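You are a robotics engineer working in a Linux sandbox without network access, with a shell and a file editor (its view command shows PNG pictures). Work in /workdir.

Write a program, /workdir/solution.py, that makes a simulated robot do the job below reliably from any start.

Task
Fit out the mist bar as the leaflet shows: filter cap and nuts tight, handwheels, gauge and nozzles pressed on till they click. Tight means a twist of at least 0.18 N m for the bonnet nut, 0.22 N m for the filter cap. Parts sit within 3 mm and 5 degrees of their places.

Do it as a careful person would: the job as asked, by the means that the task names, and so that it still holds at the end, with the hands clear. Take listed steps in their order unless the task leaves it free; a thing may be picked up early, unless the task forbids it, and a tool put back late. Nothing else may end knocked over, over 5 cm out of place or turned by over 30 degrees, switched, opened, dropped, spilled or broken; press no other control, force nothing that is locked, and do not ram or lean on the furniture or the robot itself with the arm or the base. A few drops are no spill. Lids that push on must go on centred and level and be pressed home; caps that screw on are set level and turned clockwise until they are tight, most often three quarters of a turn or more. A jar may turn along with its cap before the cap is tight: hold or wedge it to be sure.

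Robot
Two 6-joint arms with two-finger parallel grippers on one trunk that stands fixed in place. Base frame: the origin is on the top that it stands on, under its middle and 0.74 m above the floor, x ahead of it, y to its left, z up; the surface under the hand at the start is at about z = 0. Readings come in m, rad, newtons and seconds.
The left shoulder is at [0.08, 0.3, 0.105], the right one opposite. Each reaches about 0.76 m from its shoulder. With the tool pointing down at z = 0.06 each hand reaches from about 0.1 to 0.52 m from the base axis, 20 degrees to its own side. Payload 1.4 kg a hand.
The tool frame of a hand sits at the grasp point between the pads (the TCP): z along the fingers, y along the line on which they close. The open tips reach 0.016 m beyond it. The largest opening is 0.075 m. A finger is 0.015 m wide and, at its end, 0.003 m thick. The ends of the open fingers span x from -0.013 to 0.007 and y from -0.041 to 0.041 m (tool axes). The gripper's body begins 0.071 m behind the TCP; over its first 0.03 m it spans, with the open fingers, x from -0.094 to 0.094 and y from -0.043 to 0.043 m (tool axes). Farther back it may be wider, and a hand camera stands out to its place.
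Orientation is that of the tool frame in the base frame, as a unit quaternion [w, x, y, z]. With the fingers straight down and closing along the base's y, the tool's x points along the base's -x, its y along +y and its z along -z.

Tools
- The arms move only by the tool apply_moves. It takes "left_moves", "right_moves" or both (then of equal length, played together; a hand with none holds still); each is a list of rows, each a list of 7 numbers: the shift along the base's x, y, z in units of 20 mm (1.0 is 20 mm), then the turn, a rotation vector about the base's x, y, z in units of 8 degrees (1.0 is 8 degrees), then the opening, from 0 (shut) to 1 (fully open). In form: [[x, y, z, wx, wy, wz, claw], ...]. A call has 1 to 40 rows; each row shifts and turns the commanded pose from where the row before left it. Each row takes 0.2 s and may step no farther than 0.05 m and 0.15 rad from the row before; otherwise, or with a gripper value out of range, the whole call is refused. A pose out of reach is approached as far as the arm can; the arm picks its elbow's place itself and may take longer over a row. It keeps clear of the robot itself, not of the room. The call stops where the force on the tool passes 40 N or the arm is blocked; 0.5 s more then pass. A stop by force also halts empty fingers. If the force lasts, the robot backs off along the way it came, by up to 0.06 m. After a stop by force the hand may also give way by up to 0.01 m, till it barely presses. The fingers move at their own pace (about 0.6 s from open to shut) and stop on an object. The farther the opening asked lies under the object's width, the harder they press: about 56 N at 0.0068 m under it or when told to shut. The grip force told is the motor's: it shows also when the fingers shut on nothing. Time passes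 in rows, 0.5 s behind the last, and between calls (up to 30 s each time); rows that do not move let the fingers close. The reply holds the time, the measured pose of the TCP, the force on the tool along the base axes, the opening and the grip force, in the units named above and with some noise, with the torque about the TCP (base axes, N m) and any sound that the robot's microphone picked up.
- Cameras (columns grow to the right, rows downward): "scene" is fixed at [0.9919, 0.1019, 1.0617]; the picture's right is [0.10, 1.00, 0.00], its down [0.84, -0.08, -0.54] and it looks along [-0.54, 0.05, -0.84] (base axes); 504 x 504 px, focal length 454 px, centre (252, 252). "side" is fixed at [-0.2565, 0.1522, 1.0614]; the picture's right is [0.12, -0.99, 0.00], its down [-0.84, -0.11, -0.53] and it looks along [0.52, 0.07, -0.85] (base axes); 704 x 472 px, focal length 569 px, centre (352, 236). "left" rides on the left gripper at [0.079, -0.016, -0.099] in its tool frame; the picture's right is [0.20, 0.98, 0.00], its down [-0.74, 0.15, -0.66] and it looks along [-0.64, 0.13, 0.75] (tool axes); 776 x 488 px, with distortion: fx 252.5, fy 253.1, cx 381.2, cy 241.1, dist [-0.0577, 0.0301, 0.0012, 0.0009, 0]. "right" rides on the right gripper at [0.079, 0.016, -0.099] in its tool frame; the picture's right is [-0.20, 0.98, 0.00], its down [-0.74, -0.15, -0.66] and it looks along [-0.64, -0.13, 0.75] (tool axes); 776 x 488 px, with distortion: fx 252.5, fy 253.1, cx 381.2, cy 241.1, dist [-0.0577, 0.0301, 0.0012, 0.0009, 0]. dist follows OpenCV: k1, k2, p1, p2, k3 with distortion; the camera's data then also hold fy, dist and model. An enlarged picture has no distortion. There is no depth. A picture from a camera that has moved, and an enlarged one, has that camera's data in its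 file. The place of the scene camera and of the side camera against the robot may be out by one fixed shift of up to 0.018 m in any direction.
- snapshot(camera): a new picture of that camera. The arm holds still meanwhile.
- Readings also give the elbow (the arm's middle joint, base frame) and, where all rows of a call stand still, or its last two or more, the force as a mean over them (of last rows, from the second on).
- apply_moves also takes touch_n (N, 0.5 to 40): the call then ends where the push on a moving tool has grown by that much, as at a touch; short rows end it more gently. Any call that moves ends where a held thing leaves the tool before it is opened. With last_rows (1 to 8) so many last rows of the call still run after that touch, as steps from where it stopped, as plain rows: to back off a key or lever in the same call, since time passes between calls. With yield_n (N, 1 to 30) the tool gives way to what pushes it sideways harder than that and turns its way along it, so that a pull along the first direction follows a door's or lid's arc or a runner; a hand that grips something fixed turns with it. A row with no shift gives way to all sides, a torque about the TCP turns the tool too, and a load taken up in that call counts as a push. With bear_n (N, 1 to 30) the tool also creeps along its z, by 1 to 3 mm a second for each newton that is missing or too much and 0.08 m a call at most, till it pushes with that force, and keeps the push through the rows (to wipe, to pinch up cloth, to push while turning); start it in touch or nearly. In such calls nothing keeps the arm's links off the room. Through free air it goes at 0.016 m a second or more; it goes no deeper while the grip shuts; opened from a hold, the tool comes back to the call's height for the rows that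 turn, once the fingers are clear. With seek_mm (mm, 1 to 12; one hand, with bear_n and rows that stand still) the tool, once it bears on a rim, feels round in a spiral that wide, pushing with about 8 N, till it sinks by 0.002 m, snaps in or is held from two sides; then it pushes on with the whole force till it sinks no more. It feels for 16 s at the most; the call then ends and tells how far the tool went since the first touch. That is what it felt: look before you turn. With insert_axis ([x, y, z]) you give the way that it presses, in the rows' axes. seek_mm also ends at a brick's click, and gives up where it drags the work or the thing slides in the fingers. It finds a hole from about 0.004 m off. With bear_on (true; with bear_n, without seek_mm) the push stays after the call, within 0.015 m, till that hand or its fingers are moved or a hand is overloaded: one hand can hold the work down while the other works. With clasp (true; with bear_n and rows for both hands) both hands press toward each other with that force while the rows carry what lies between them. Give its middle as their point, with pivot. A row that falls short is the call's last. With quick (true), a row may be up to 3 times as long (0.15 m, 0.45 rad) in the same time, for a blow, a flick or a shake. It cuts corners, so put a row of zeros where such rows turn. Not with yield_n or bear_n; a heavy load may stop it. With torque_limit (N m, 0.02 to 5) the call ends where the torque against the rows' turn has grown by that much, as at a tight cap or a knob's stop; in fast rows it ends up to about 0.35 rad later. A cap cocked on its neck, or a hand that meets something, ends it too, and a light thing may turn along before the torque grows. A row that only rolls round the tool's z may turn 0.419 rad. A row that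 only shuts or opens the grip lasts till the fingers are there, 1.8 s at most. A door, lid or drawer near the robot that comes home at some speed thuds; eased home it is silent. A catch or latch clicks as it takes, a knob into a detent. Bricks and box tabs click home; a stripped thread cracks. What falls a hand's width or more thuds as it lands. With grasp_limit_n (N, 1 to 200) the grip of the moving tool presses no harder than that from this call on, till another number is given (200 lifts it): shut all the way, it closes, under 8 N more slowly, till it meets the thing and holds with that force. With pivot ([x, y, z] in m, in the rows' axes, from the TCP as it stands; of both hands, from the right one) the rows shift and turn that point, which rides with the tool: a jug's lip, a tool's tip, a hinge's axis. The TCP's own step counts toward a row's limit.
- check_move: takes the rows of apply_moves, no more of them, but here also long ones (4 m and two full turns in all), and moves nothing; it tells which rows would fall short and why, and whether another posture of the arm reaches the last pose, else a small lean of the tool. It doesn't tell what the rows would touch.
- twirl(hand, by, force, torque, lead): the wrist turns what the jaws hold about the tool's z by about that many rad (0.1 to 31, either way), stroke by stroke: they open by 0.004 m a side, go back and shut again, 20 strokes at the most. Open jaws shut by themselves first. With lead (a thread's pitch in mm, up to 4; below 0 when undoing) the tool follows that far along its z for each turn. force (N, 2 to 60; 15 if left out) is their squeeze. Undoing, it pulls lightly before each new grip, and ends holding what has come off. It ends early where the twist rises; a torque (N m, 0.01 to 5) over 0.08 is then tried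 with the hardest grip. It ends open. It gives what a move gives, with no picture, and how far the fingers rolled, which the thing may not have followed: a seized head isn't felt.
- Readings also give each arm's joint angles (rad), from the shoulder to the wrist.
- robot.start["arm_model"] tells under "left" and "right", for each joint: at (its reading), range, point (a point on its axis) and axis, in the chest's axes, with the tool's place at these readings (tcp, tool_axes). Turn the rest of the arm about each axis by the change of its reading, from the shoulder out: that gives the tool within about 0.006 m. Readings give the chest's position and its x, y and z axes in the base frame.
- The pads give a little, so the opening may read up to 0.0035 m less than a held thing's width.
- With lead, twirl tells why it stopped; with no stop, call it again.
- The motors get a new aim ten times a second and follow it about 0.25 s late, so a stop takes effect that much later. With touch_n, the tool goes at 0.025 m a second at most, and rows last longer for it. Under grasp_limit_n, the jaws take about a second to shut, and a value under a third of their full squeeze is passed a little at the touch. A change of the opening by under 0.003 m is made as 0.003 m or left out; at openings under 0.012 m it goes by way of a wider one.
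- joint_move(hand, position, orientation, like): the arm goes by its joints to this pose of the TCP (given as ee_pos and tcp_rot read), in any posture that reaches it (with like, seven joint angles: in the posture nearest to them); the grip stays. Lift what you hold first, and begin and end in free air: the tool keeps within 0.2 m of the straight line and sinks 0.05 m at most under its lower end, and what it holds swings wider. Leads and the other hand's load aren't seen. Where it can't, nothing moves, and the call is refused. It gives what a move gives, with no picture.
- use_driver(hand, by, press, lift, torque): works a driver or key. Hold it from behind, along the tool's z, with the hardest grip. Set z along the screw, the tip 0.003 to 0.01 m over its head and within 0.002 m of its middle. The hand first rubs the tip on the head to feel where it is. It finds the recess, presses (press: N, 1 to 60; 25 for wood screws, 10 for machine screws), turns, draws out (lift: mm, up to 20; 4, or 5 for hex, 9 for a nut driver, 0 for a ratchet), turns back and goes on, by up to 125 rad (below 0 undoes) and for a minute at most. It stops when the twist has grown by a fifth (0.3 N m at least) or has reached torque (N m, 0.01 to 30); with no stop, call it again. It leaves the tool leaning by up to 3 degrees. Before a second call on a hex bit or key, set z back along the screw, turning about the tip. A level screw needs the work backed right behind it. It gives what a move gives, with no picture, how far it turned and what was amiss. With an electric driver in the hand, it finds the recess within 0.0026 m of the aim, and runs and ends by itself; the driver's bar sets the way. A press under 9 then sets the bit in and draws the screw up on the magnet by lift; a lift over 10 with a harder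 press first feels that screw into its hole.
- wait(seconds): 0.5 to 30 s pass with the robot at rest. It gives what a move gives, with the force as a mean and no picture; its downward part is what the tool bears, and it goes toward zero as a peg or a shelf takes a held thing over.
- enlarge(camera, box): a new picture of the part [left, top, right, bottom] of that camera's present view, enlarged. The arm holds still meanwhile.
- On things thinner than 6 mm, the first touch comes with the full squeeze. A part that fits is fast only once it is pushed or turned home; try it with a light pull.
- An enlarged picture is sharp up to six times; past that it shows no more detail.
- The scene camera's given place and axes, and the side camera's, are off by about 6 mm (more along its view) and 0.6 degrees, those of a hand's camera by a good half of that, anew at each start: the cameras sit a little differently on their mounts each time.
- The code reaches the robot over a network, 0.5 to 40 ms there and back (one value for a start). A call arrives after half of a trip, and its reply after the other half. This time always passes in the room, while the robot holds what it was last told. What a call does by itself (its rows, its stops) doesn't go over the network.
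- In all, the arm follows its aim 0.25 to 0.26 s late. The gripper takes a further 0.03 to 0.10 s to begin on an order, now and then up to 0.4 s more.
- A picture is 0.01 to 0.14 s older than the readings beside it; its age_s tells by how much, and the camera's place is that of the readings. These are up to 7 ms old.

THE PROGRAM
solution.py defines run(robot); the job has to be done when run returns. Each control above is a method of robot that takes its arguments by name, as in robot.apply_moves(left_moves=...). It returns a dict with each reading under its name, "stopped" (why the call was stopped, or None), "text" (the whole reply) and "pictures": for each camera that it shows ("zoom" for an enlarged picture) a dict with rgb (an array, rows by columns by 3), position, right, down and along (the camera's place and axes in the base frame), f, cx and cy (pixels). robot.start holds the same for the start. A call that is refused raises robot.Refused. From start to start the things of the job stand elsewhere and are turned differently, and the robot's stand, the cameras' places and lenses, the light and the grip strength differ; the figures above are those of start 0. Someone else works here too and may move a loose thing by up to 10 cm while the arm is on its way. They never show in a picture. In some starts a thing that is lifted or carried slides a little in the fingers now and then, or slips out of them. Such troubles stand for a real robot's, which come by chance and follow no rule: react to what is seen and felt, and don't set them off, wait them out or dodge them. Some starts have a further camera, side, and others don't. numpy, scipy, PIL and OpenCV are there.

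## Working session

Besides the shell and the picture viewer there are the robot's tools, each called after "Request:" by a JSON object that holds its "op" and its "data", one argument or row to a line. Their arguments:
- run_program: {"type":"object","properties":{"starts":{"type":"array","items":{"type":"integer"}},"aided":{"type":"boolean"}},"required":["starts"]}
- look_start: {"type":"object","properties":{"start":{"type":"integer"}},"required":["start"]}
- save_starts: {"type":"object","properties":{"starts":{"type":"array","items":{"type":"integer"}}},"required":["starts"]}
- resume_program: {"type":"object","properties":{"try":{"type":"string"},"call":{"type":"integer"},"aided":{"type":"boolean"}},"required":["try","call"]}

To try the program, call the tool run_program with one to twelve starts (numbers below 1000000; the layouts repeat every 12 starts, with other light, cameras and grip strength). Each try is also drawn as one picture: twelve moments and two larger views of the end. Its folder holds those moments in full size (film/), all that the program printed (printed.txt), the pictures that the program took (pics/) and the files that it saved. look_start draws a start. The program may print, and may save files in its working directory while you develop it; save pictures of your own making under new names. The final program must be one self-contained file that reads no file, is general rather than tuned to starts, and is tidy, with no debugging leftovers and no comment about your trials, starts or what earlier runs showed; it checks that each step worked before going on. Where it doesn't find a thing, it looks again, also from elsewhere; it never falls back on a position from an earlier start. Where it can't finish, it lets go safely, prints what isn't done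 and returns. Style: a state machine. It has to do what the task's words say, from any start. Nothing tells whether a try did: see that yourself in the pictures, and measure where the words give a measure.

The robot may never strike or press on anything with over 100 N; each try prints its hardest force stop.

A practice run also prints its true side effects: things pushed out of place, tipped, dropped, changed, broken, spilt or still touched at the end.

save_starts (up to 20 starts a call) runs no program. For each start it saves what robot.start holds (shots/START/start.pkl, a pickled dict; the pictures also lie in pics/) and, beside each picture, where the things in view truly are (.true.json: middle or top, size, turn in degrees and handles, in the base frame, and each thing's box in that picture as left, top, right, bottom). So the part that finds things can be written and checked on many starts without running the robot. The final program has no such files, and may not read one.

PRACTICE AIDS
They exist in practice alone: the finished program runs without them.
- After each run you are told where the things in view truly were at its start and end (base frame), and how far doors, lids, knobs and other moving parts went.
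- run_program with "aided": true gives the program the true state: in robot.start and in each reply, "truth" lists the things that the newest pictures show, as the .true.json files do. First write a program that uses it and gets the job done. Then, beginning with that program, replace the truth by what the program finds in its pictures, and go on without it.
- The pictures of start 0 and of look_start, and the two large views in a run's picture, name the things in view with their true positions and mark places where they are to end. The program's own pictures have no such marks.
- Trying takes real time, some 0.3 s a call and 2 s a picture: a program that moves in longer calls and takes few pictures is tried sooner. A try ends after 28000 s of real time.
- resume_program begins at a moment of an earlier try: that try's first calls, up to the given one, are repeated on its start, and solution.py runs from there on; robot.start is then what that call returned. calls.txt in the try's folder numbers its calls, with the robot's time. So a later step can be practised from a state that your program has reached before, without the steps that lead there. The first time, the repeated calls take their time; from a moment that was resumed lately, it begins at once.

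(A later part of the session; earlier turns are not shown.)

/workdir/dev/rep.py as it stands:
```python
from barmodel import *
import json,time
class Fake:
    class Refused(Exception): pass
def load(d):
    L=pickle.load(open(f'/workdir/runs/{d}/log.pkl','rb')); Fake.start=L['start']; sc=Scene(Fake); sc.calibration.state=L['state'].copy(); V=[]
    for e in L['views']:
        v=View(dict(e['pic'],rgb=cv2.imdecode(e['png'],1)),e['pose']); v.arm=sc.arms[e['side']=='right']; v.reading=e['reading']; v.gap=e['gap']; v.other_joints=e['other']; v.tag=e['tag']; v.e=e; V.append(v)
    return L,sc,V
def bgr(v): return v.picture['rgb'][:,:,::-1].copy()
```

```bash
cd /workdir; cat src/j_grasp.py src/l_job.py; cat dev/drive.py dev/lib.py dev/ckpt.py dev/see.py
```

```text
# ---------------------------------------------------------------- grasps

PAD = np.array([(6.5, 15.5), (-6.5, 15.5), (-29.6, -12.6), (6.5, -12.6)]) * MM
SPINS = np.arange(36) * 10 * DEG
RISE = 0.035


class Grasps:
    """The ways to hold a kind by its round side: its pose in the tool, the width and height at which it
    is pinched, the tool's tilt against its axis, and a cost that grows as the touch gets shorter."""

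    def __init__(self, kind):
        found, own = [], obstacles_of(Body(kind.solids, np.eye(4)))
        edges = np.roll(PAD, -1, 0) - PAD
        for radius, low, high in kind.holds:
            wider = [drum for drum in own if drum.half[0] > radius + 1.5 * MM]
            heights = np.linspace(low + 2 * MM, high, 3 + int((high - low) / 0.012))
            for tilt, height, depth in itertools.product(np.arange(-180, 180, 7.5) * DEG, heights, (0.008, 0.011)):
                in_tool = frame(rot_y(math.pi + tilt), (0, 0, depth)) @ frame(None, (0, 0, -height))
                lines = carry(in_tool, [[(x, 0, z) for z in np.arange(low + 0.25 * MM, high, 0.5 * MM)] for x in (-2 * MM, 0, 2 * MM)])
                inward = (lines[..., None, 2] - PAD[:, 1]) * edges[:, 0] - (lines[..., None, 0] - PAD[:, 0]) * edges[:, 1]
                touch = (inward > 0).all(-1).sum(1).min() * 0.5 * MM
                hand = placed(inverse(in_tool), hand_balls("left", 2 * radius))
                if touch >= min(7 * MM, 0.7 * (high - low)) and clearance(hand, wider) > 2 * MM < clearance(hand[2 * len(FINGER_BALLS):], own):
                    found.append((in_tool, 2 * radius, height, tilt, 3 * (1 - min(touch / min(0.018, high - low), 1)) + 0.4 * (depth > 0.01)))
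        self.in_tool, self.width, self.height, self.tilt, self.cost = map(np.array, zip(*found))

    def tools(self, skew):
        """The tool's pose against the part for each grasp and spin. With a skew the fingers come at a slant, and
        turn the part into line as they close."""
        pinch = frames(np.eye(3), self.height[:, None] * UP)
        slanted = pinch @ frame(rot_x(skew)) @ np.linalg.inv(self.in_tool @ pinch)
        return frames(turns(2, SPINS), np.zeros(3)) @ slanted[:, None]


grasps_of = functools.cache(Grasps)


def shortfall(value, least, enough):
    """A cost of 0 for a value that is enough, rising to 1 at the least, and endless below that."""
    return np.where(value < least, np.inf, (np.maximum(enough - value, 0) / (enough - least)) ** 2)


def levelled(pose):
    """The same pose of a turned part, spun so that its y is level."""
    across = np.cross(UP, pose[:3, 2]) if abs(pose[2, 2]) < 0.95 else np.cross(pose[:3, 2], [1, 0, 0])
    return frame(np.c_[np.cross(unit(across), pose[:3, 2]), unit(across), pose[:3, 2]], pose[:3, 3])


def tool_costs(room, tools, opening, rise, wanted=True):
    """What it costs to bring the hand straight down to each of some poses: endless where it can't be done."""
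    costs, hand = np.full(tools.shape[:-2], np.inf), hand_balls(room.side, opening)
    index = np.nonzero((tools[..., 2, 2] < -0.1) & wanted)
    (low, inside), (high, above) = (solve_joints(room.side, frame(None, UP * by) @ tools[index]) for by in (0, rise))
    cost = 3 * shortfall(np.minimum(inside, above + 0.01), 0.03, 0.15)
    live = np.flatnonzero(np.isfinite(cost))
    tips = hand[:, 2] > -0.008
    heights = tools[index][live, 2, :3] @ hand[:, :3].T + tools[index][live, 2, 3:] - hand[:, 3]
    cost[live] += 1.5 * shortfall(heights[:, tips].min(1), 0, 3 * MM) + 2 * shortfall(heights[:, ~tips].min(1), 2.5 * MM, 8 * MM)
    for joints in (low, high):
        live = np.flatnonzero(np.isfinite(cost))
        if len(live):
            cost[live] += 4 * shortfall(clearance(placed(tool_pose(room.side, joints[live]), hand[tips]), room.things, 6 * MM), 0.5 * MM, 6 * MM)
        live = np.flatnonzero(np.isfinite(cost))
        if len(live):
            cost[live] += 4 * shortfall(clearance(arm_balls(room.side, joints[live], hand[~tips]), room.things, 0.012), 2.5 * MM, 0.012)
    live = np.flatnonzero(np.isfinite(cost))
    if len(live):
        cost[live] += 4 * shortfall(room.from_robot(low[live], hand[::3]), 0, 0.03)
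    costs[index] = cost
    return costs


class Station:
    """A pose of a part at which an arm takes it or lets it go, and the cost of each grasp and spin there."""

    def __init__(self, room, kind, pose, spare, rise=RISE, wanted=None, skew=0.0):
        self.arm, self.grasps, self.pose, self.skew = room.arm, grasps_of(kind), levelled(pose), skew
        self.opening, self.rise = min(2 * kind.radius + spare, OPEN), rise
        self.tools = self.pose @ self.grasps.tools(skew)
        self.costs = tool_costs(room, self.tools, self.opening, rise, True if wanted is None else wanted[:, None])
        self.costs += 6 * self.tools[..., 2, 1] ** 2

    @property
    def best(self):
        return self.costs.min(1)

    def tool(self, grasp):
        return self.tools[grasp, np.argmin(self.costs[grasp])]


def seat_station(room, seat, wanted=None):
    """The station at a seat. There the tool should stand steeply, and for a thread have room to turn clockwise."""
    home = room.scene.bar @ seat.pose
    station = Station(room, seat.kind, home, 0.008, seat.over - seat.home + 0.012, wanted)
    station.costs += 2.5 * station.grasps.tilt[:, None] ** 2
    if seat.fixing == "screw":
        ahead = np.cumprod([np.roll(station.costs < 9, step, 1) for step in range(13)], 0)
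        station.stroke = (ahead.sum(0) - 1) * SPINS[1]
        station.costs = station.costs + 5 * shortfall(station.stroke, 25 * DEG, 120 * DEG)
    return station


class Move:
    """A part, and the grasp with which one arm takes it from one station to another (a seat, or a place on the table)."""

    def __init__(self, thing, pick, put, seat=None):
        self.thing, self.arm, self.pick, self.put, self.seat = thing, pick.arm, pick, put, seat
        costs = pick.best + put.best + pick.grasps.cost
        for arm, tool in thing.failures:
            costs += 3 * (arm is self.arm) * np.exp(-np.linalg.norm(pick.tools[np.arange(len(costs)), pick.costs.argmin(1), :3, :3] - tool[:3, :3], axis=(1, 2)) ** 2 / 0.3)
        self.grasp = np.argmin(costs)
        self.cost = costs[self.grasp]


def pick_station(scene, arm, thing):
    """The station at which a part lies. The fingers open less widely where they are short of room, and come at a
    slant where the arm can't reach otherwise."""
    room, kind = Room(scene, arm, [thing]), thing.kind
    options = [Station(room, kind, thing.pose, 0.013)]
    if (options[0].best < 1).mean() < 0.2:
        options.append(Station(room, kind, thing.pose, 0.006))
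        options[-1].costs += 2
    if min(option.best.min() for option in options) > 7 and kind is not RING and 0.45 < norm(thing.middle - shoulder(arm.side)) < 0.82:
        for skew, sign in itertools.product((12, 24, 36, 48, 60) if kind.height > 3 * kind.radius else (12,), (DEG, -DEG)):
            options.append(Station(Room(scene, arm), kind, thing.pose, 0.016 + skew * 0.7 * MM, skew=skew * sign))
            options[-1].costs += 3 + skew / 12
    return min(options, key=lambda station: -np.exp(-station.best / 2).sum())


def free_places(scene, thing, chance, count):
    """Poses in which a part could be laid on a clear, well seen bit of the table, the handiest first."""
    cells = carry(scene.bar, CELLS[scene.unseen < 0.3]) * [1, 1, 0]
    room = Room(scene, scene.arms[0], [thing])
    space = clearance(np.c_[cells + [0, 0, 0.015], np.zeros(len(cells))][:, None], room.things + room.robot + room.foot, 0.1) - thing.kind.reach
    out = np.array([np.linalg.norm(cells[:, :2] - shoulder(side)[:2], axis=1) for side in SIDES])
    handy = (space > 0.02) & (np.abs(out - 0.39).min(0) < 0.13) & (out.min(0) > 0.2) & (cells[:, 0] > 0.12)
    costs = 3 * shortfall(space, 0, 0.06) + 3 * np.linalg.norm(cells - thing.middle, axis=1) + chance.uniform(0, 1.5, len(cells))
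    for index in itertools.islice(itertools.cycle(np.flatnonzero(handy)[np.argsort(costs[handy])][:count]), count):
        rest = thing.kind.rests[-chance.integers(2)]
        yield frame(rot_z(chance.uniform(-math.pi, math.pi)), cells[index]) @ frame(None, -carry(rest, thing.kind.middle) * [1, 1, 0]) @ rest, costs[index] / 2


def plan_move(scene, seat, chance):
    """The best move that brings a part to a seat, or to a place from which that can be done."""
    puts = [seat_station(Room(scene, arm), seat) for arm in scene.arms]
    puts = [put for put in puts if np.isfinite(put.best).any()]
    picks = [(thing, pick_station(scene, arm, thing)) for thing in scene.all_of(seat.kind) for arm in scene.arms]
    picks = sorted(((thing, pick) for thing, pick in picks if np.isfinite(pick.best).any()), key=lambda pair: pair[1].best.min())
    moves = [Move(thing, pick, put, seat) for thing, pick in picks for put in puts if put.arm is pick.arm and not pick.skew]
    for thing, pick in picks[:2]:
        for pose, cost in free_places(scene, thing, chance, 40):
            if min((move.cost for move in moves), default=np.inf) < 11:
                break
            move = Move(thing, pick, Station(Room(scene, pick.arm, [thing]), thing.kind, pose, 0.01, wanted=np.isfinite(pick.best)))
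            if np.isfinite(move.cost):
                onward = [Move(Thing(thing.kind, pose), Station(Room(scene, put.arm, [thing]), thing.kind, pose, 0.013, wanted=np.isfinite(put.best)), put)
                          for put in puts]
                righting = thing.pose[2, 2] < -0.5 < pose[2, 2]
                move.cost += cost + 3 + min([later.cost for later in onward] + [30 if righting else np.inf])
                moves.append(move)
    best = min(moves, key=lambda move: move.cost, default=None)
    return best if best and np.isfinite(best.cost) else None


SQUEEZE = {SCREEN: 25, RING: 2}


class Job:
    """The state machine. Each state does one thing, checks it, and returns the state to go on with."""

    def __init__(self, robot):
        self.scene = Scene(robot)
        self.survey, self.chance = Survey(self.scene), np.random.default_rng(2)
        self.todo = [list(step) for step in STEPS]
        self.move = self.seat = self.tool = None

    def look_round(self):
        scene = self.scene
        if not (self.survey.find_bar() and self.survey.calibrate()):
            return None
        for _ in range(9):
            self.survey.look_further()
        scene.floor = 0
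        return self.choose

    def choose(self):
        scene = self.scene
        self.todo = [step for step in self.todo if step]
        if not self.todo:
            return None
        self.seat = max(self.todo[0], key=lambda seat: min(norm((scene.bar @ seat.pose)[:3, 3] - shoulder(side)) for side in SIDES))
        self.move = plan_move(scene, self.seat, self.chance)
        if self.move is None:
            note('no move for', self.seat.kind.name)  #D
            self.todo[0].remove(self.seat)
            return self.choose
        m = self.move  #D
        note('MOVE', m.thing.kind.name, m.thing.middle * 1e3, m.arm.side, 'tilt', m.pick.grasps.tilt[m.grasp] / DEG, 'h', m.pick.grasps.height[m.grasp] * 1e3, 'skew', m.pick.skew / DEG, 'cost', m.cost, 'seat' if m.seat else m.put.pose[:3, 3] * 1e3)  #D
        return self.approach

    def park(self, arm):
        return np.abs(arm.joints - PARKED).max() < 0.15 or Room(self.scene, arm).travel(PARKED)

    def hover(self, arm, tool, **options):
        """Takes the tool to a pose by a free way."""
        joints, inside = solve_joints(arm.side, tool)
        return inside > 0 and Room(self.scene, arm).travel(joints, rest=3, **options)

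    def approach(self):
        scene, move = self.scene, self.move
        arm, thing, tool = move.arm, move.thing, move.pick.tool(move.grasp)
        self.park(scene.other(arm))
        arm.opening = move.pick.opening
        if not self.hover(arm, shifted(tool, RISE * UP)):
            thing.failures.append((arm, tool))
            return self.choose
        before = thing.middle
        view = scene.look(arm, thing.middle, 0.075)
        thing.blur = max(thing.blur, 3 * MM)
        scene.notice(view)
        shot(view, 'pick', [thing])  #D
        note('seen', thing in scene.loose, (thing.middle - before) * 1e3, 'blur', thing.blur * 1e3, 'arm off', step_between(shifted(tool, RISE * UP), arm.pose) * 1e3)  #D
        if thing not in scene.loose or norm(thing.middle - before) > 0.012:
            return self.choose
        self.tool = levelled(thing.pose) @ inverse(move.pick.pose) @ tool
        return self.grasp

    def grasp(self):
        scene, move = self.scene, self.move
        arm, thing, grasps = move.arm, move.thing, move.pick.grasps
        above = arm.line_to(shifted(self.tool, 0.8 * RISE * UP))
        arm.follow((above, 0.012), (arm.line_to(self.tool, shifted(self.tool, 0.8 * RISE * UP)), 0.008))
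        note('down', step_between(self.tool, arm.pose) * 1e3)  #D
        tool = arm.pose
        arm.grip(0, grasp_limit_n=SQUEEZE.get(thing.kind, 40))
        note('gap', arm.gap * 1e3, 'width', grasps.width[move.grasp] * 1e3, 'force', arm.reply[arm.side + '_grasp_force'], step_between(tool, arm.pose) * 1e3)  #D
        seen = inverse(tool) @ levelled(thing.pose)
        planned = grasps.in_tool[move.grasp]
        pinch = grasps.height[move.grasp] * UP
        axis = planned[:3, 2] if move.pick.skew else unit(seen[:3, 2] * [1, 0, 1])
        thing.in_tool = frame(turn_onto(planned[:3, 2], axis) @ planned[:3, :3], carry(seen, pinch) * [1, 0, 1]) @ frame(None, -pinch)
        scene.loose.remove(thing)
        arm.held = thing
        arm.go(shifted(arm.pose, RISE * UP), 0.012, rest=0, free=False)
        if arm.gap < 0.5 * grasps.width[move.grasp]:
            return self.lost
        return self.bring

    def lost(self):
        arm = self.move.arm
        note('LOST', arm.gap * 1e3)  #D
        arm.held = None
        arm.grip(0.04)
        self.park(arm)
        self.survey.look_further()
        return self.choose

    def tool_for(self, height):
        """The pose of the tool that holds the part in line over its goal, with its foot so much higher."""
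        move = self.move
        goal = shifted(self.scene.bar @ move.seat.pose if move.seat else move.put.pose, height * UP)
        part = move.put.tool(move.grasp) @ move.thing.in_tool
        return frame(turn_onto(part[:3, 2], goal[:3, 2]) @ part[:3, :3], goal[:3, 3]) @ inverse(move.thing.in_tool)

    def bring(self):
        move = self.move
        if not self.hover(move.arm, self.tool_for(move.put.rise - 4 * MM)):
            return self.lost
        return self.align

    def align(self):
        scene, move = self.scene, self.move
        arm, thing, seat = move.arm, move.thing, move.seat
        self.slip = np.eye(4)
        if seat:
            view = scene.look(arm)
            fit = scene.see_bar(view)
            self.slip = view.slip
            shot(view, 'bar', [Body(BAR, scene.bar)], scene.robot_in(view))  #D
            note('bar', fit and round(fit.match, 2), fit and round(fit.points), 'slip', (carry(view.slip, (scene.bar @ seat.pose)[:3, 3]) - (scene.bar @ seat.pose)[:3, 3]) * 1e3)  #D
        view = scene.look(arm, carry(arm.pose @ thing.in_tool, thing.kind.skin.points), 0.012)
        view.pose = inverse(self.slip) @ view.pose
        scene.see_held(view)
        return self.insert if seat else self.put_down

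    def put_down(self):
        move = self.move
        move.arm.go(self.tool_for(0), 0.008, free=False)
        move.thing.pose = levelled(move.put.pose)
        self.scene.loose.append(move.thing)
        return self.let_go

    def foot(self):
        """Where the held part's foot is against its seat, and how it leans."""
        part = inverse(self.slip @ self.scene.bar @ self.move.seat.pose) @ self.move.arm.pose @ self.move.thing.in_tool
        return np.r_[part[:3, 3], part[:2, 2]]

    def insert(self):
        move = self.move
        arm, seat, foot = move.arm, move.seat, move.thing.in_tool[:3, 3]
        mouth = carry(self.slip @ self.scene.bar @ seat.pose, (seat.entry - seat.home) * UP)
        note('hover', self.foot() * 1e3)  #D
        if norm(self.foot()[:2]) > 4 * MM or norm(self.foot()[3:]) > 2 * DEG or carry(arm.pose, foot)[2] > mouth[2] + 0.013:
            arm.go(self.slip @ self.tool_for(seat.entry - seat.home + 6 * MM), 0.008)
            note('over', self.foot() * 1e3)  #D
        arm.nudge(foot, mouth - MM * UP, 0.5 * MM)
        note('nudged', self.foot() * 1e3)  #D
        arm.dip(foot, carry(arm.pose, foot)[2] - mouth[2] + 6 * MM)
        note('dipped', self.foot() * 1e3, 'depth', (mouth[2] - carry(arm.pose, foot)[2]) * 1e3)  #D
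        return self.experiment  #D

    def let_go(self):
        arm = self.move.arm
        arm.grip(self.move.put.opening)
        arm.held = None
        arm.go(shifted(arm.pose, self.move.put.rise * UP), 0.012, rest=0, free=False)
        return self.choose
"""Practice driver: checkpoints and logs around the state machine."""
import lib,ckpt,time,traceback,os,glob
from lib import *
from spy import Spy,keep_view
def drive(robot,resume=None,stop=None,setup=None,views=False):
    R=Spy(robot); DBG.spy=R; DBG.log=open('log.txt','w'); t0=time.time(); store=[]
    if resume:
        job,name,R.n=ckpt.load(resume,R)
        for a in job.scene.arms:
            if a.side+'_ee_pos' in robot.start: a.take(robot.start)
    else: job,name=Job(R),'look_round'
    if views:
        look=lib.Scene.look
        def look2(s,arm,points=None,margin=.01):
            v=look(s,arm,points,margin); keep_view(v,'full' if points is None else 'zoom',store,s); store[-1]['n']=R.n; return v
        lib.Scene.look=look2
    if setup: name=setup(job) or name
    state=getattr(job,name)
    try:
        while state:
            name=state.__name__; ckpt.save((job,name,R.n),f'c{R.n:04d}_{name}.pkl'); note('>',name)
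            if stop and stop(job,name): break
            state=state()
    except Exception:
        note(traceback.format_exc()); print(traceback.format_exc()[-600:])
    finally:
        note('real',round(time.time()-t0),'robot',round(R.spent),'cpu',round(time.process_time()))
        pickle.dump(dict(views=store,log=R.log,start=robot.start,state=job.scene.calibration.state),open('log.pkl','wb'))
import glob,sys,pickle,os
os.environ['OMP_NUM_THREADS']=os.environ['OPENBLAS_NUM_THREADS']='1'
sys.path[:0]=['/workdir/dev','/workdir']
class DBG: log=None; spy=None; shots=[]; n=0
def note(*a):
    if DBG.log:
        f=lambda x: np.array2string(np.round(x,1),separator=' ',max_line_width=200).replace('  ',' ').replace('  ',' ').replace('[ ','[') if isinstance(x,np.ndarray) else f'{x:.3g}' if isinstance(x,float) else str(x)
        DBG.log.write(f'{DBG.spy.n} t{DBG.spy.t:.0f} '+' '.join(map(f,a))+'\n'); DBG.log.flush()
def shot(view,tag,bodies=(),others=()):
    if DBG.log:
        im=view.picture['rgb'][:,:,::-1].copy()
        for b in bodies:
            for p in Outline(view,b,list(others),7.0).pixels: cv2.circle(im,tuple(int(v) for v in p*8),9,(255,0,255),-1,cv2.LINE_AA,3)
        cv2.putText(im,f'{DBG.spy.n} {tag}',(5,22),0,.8,(0,0,255),2); cv2.imwrite(f's{DBG.spy.n:04d}_{tag}.jpg',im)
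for _f in sorted(glob.glob('/workdir/src/*.py')): exec(compile(open(_f).read(),_f,'exec'))
cv2.setNumThreads(1)
np.set_printoptions(precision=4,suppress=True,linewidth=170)
"""Pickles job state, keeping the identity of module constants."""
import pickle,lib,numpy as np
def table():
    t={}
    for k in lib.FIXTURES+lib.PARTS: t['k'+k.name]=k; t['s'+k.name]=k.solids
    for i,st in enumerate(lib.STEPS):
        for j,s in enumerate(st): t[f'seat{i}{j}']=s
    return t
def save(obj,path):
    ids={id(v):k for k,v in table().items()}
    class P(pickle.Pickler):
        def persistent_id(s,o):
            if id(o) in ids: return ids[id(o)]
            if type(o).__name__=='Spy' or getattr(o,'__name__','')=='Fake': return 'robot'
            if isinstance(o,lib.View) or (callable(o) and type(o).__name__=='function' and '<locals>' in o.__qualname__): return 'none'
            if isinstance(o,np.ndarray) and o.dtype==np.uint8 and o.ndim==3: return 'img%d,%d'%o.shape[:2]
            if isinstance(o,lib.Grasps): return 'g'+[k.name for k in lib.PARTS if lib.grasps_of(k) is o][0]
    P(open(path,'wb')).dump(obj)
def load(path,robot=None):
    t=table()
    class U(pickle.Unpickler):
        def persistent_load(s,k):
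            if k=='robot': return robot
            if k=='none': return None
            if k.startswith('img'): return np.zeros((*map(int,k[3:].split(',')),3),np.uint8)
            if k[0]=='g': return lib.grasps_of(t['k'+k[1:]])
            return t[k]
    return U(open(path,'rb')).load()
"""see.py RUN cols scale pattern... : montage of debug shots"""
import sys,glob,os; sys.path.insert(0,'/workdir')
import cv2; from mont import mont
os.path.exists('/workdir/v/m.png') and os.remove('/workdir/v/m.png')
fs=[f for d in sys.argv[1].split(',') for p in sys.argv[4:] for f in sorted(glob.glob(f'/workdir/runs/{d}/s*{p}*.jpg'))]
mont([cv2.resize(cv2.imread(f),None,fx=float(sys.argv[3]),fy=float(sys.argv[3]),interpolation=cv2.INTER_AREA) for f in fs],int(sys.argv[2]),'/workdir/v/m.png')
```

```bash
cd /workdir; cat dev/spy.py; cat dev/t33.py | head -20; ls runs; tail -30 runs/017_start3/log.txt | cut -c1-200
```

```text
"""Practice-only instrumentation."""
import pickle,time,cv2,numpy as np
class Spy:
    def __init__(s,robot): s.robot=robot; s.start=robot.start; s.Refused=robot.Refused; s.log=[]; s.n=0; s.t=0; s.spent=0; s.last=robot.start
    def __getattr__(s,name):
        def call(**k):
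            t=time.time(); r=getattr(s.robot,name)(**k); s.spent+=time.time()-t; s.n+=1; s.t=r.get('time_s',s.t); s.last=r
            s.log.append(dict(n=s.n,name=name,args=k,r={a:b for a,b in r.items() if a not in('pictures',)}))
            return r
        return call
def keep_view(view,tag,store,scene):
    p={k:v for k,v in view.picture.items() if k!='rgb'}
    store.append(dict(tag=tag,pic=p,png=cv2.imencode('.png',view.picture['rgb'])[1],pose=view.pose.copy(),side=view.arm.side,reading=view.reading,gap=view.gap,other=view.other_joints,state=scene.calibration.state.copy()))
from rep import *
import ckpt,lib
lib.note=lambda *a: print(*[np.round(x,1) if isinstance(x,np.ndarray) else x for x in a])
ims=[]
lib.shot=lambda v,t,b=(),o=(): ims.append(overlay(v,[Outline(v,x,list(o),5) for x in b]))
for d,ck,ns in (('017_start3','c0065_insert',(65,69,76)),('015_start9','c0067_insert',(67,))):
  L=pickle.load(open(f'/workdir/runs/{d}/log.pkl','rb'))
  if d[2]=='5': break
  job,_,_=ckpt.load(f'/workdir/runs/{d}/{ck}.pkl',Fake); sc=job.scene; arm=job.move.arm; seat=job.move.seat
  for e in L['views']:
    if e['n'] in ns:
        v=View(dict(e['pic'],rgb=cv2.imdecode(e['png'],1)),None); v.arm=arm; v.reading=e['reading']; v.gap=e['gap']; v.other_joints=e['other']; v.pose=inverse(job.slip)@arm.camera(v.reading)
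        f=lambda: np.round((inverse(sc.bar@seat.pose)@v.pose@inverse(arm.camera_in_tool())@arm.held.in_tool)[:3,3]*1e3,1)
        print(e['n'],'before',f(),'view dir',np.round(unit((sc.bar@seat.pose)[:3,3]+[0,0,.045]-v.pose[:3,3])@sc.bar[:3,:3],2)); sc.see_seat(v,seat); sc.see_held(v); print('after',f())
os.remove('/workdir/v/m.png'); mont([cv2.resize(i,None,fx=.66,fy=.66) for i in ims[:6:2]+ims[1:6:2]],3,'/workdir/v/m.png')
002_start0
003_start0
004_start0
005_start0
006_start0
007_start0
008_start0
008_start3
008_start8
009_start0
009_start3
010_start3
011_start3
012_start11
012_start3
013_start0
013_start5
014_start1
014_start11
014_start2
014_start4
014_start7
014_start8
015_start3
015_start9
016_start3
017_start3
017_start9
61 t158 gap 30.1 width 30.6 force 23.3 [0.3 0.5 0.1 -0.1 -0.2 1. ]
62 t161    short [-0. -16.3 18.8 -6.1 0. -0. ] way [0 1 -1 1 0 0] 
62 t161 > bring
63 t165    short [1.7 11. -25.1 8.5 -0.7 1.8] way [-1 1 1 1 1 1] free
63 t165 > align
64 t165 bar 0.89 198 slip [1.5 0.8 -1.2]
65 t165 held 1 0.65 126 [0.3 -0.4 0.4 3.6 11.8 -2.7]
65 t165 > insert
65 t165 hover [-0.4 -5. 52.1 16.1 3.1]
66 t167    short [0. -9.4 2.1 -4.5 0. -0. ] way [1 -1 1 -1 1 1] free
66 t167 over [-0.4 -1. 46.4 9.6 5.5]
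67 t169    short [-0. -0. -0. 0. -0. 0.] way [0 0 0 -1 -1 0] free
67 t169 nudged [0.4 0.2 46.7 6.9 1.5]
68 t171    short [0. 7.3 0. 0. 0. 0. ] way [0 1 0 0 0 0] 
68 t171 dipped [1.6 1.2 45.4 6.7 1.3] depth -0.418
68 t171 > experiment
70 t174    short [0. 12.4 -5.6 11.2 0. -0. ] way [0 -1 1 -1 1 -1] 
70 t174 F 0 [1.9 1.3 44.9 -13.3 -13.4] [-4.4 5.8 -3.6] 
71 t176    short [0. 0. 0. 0. 0. -0.] way [0 1 -1 1 1 -1] 
71 t176 F 3 [3. 1.8 45.9 -15.3 -13.6] [-3.4 2.4 1.9] 
72 t178    short [0. 0. -0. 0. -0. -0.] way [0 1 1 1 0 -1] 
72 t178 F 6 [4.1 2.3 45.5 -18.9 -15. ] [4.3 -5.3 11.1] 
73 t180    short [0. 0. -0. 19.5 -0. -0. ] way [0 1 1 1 0 -1] 
73 t180 F 9 [4.5 2.4 45.6 -21.6 -16.2] [-1.9 2.2 7.7] 
74 t182    short [0. 0. 0. 12.7 -0. -0. ] way [0 1 -1 1 0 -1] 
74 t182 F 12 [4.6 2.4 46.7 -21.3 -15.6] [-0.1 0.2 13. ] 
75 t184    short [0. -0. 0. -0. -0. 0.] way [0 0 0 0 0 0] 
75 t184 rest [5.1 2.6 49.3 -24. -16.4]
78 t191    short [0. 92.3 -174.2 85.8 -0.  0. ] way [0 -1 -1 1 0 0] 
79 t191 real 138 robot 111 cpu 28
```

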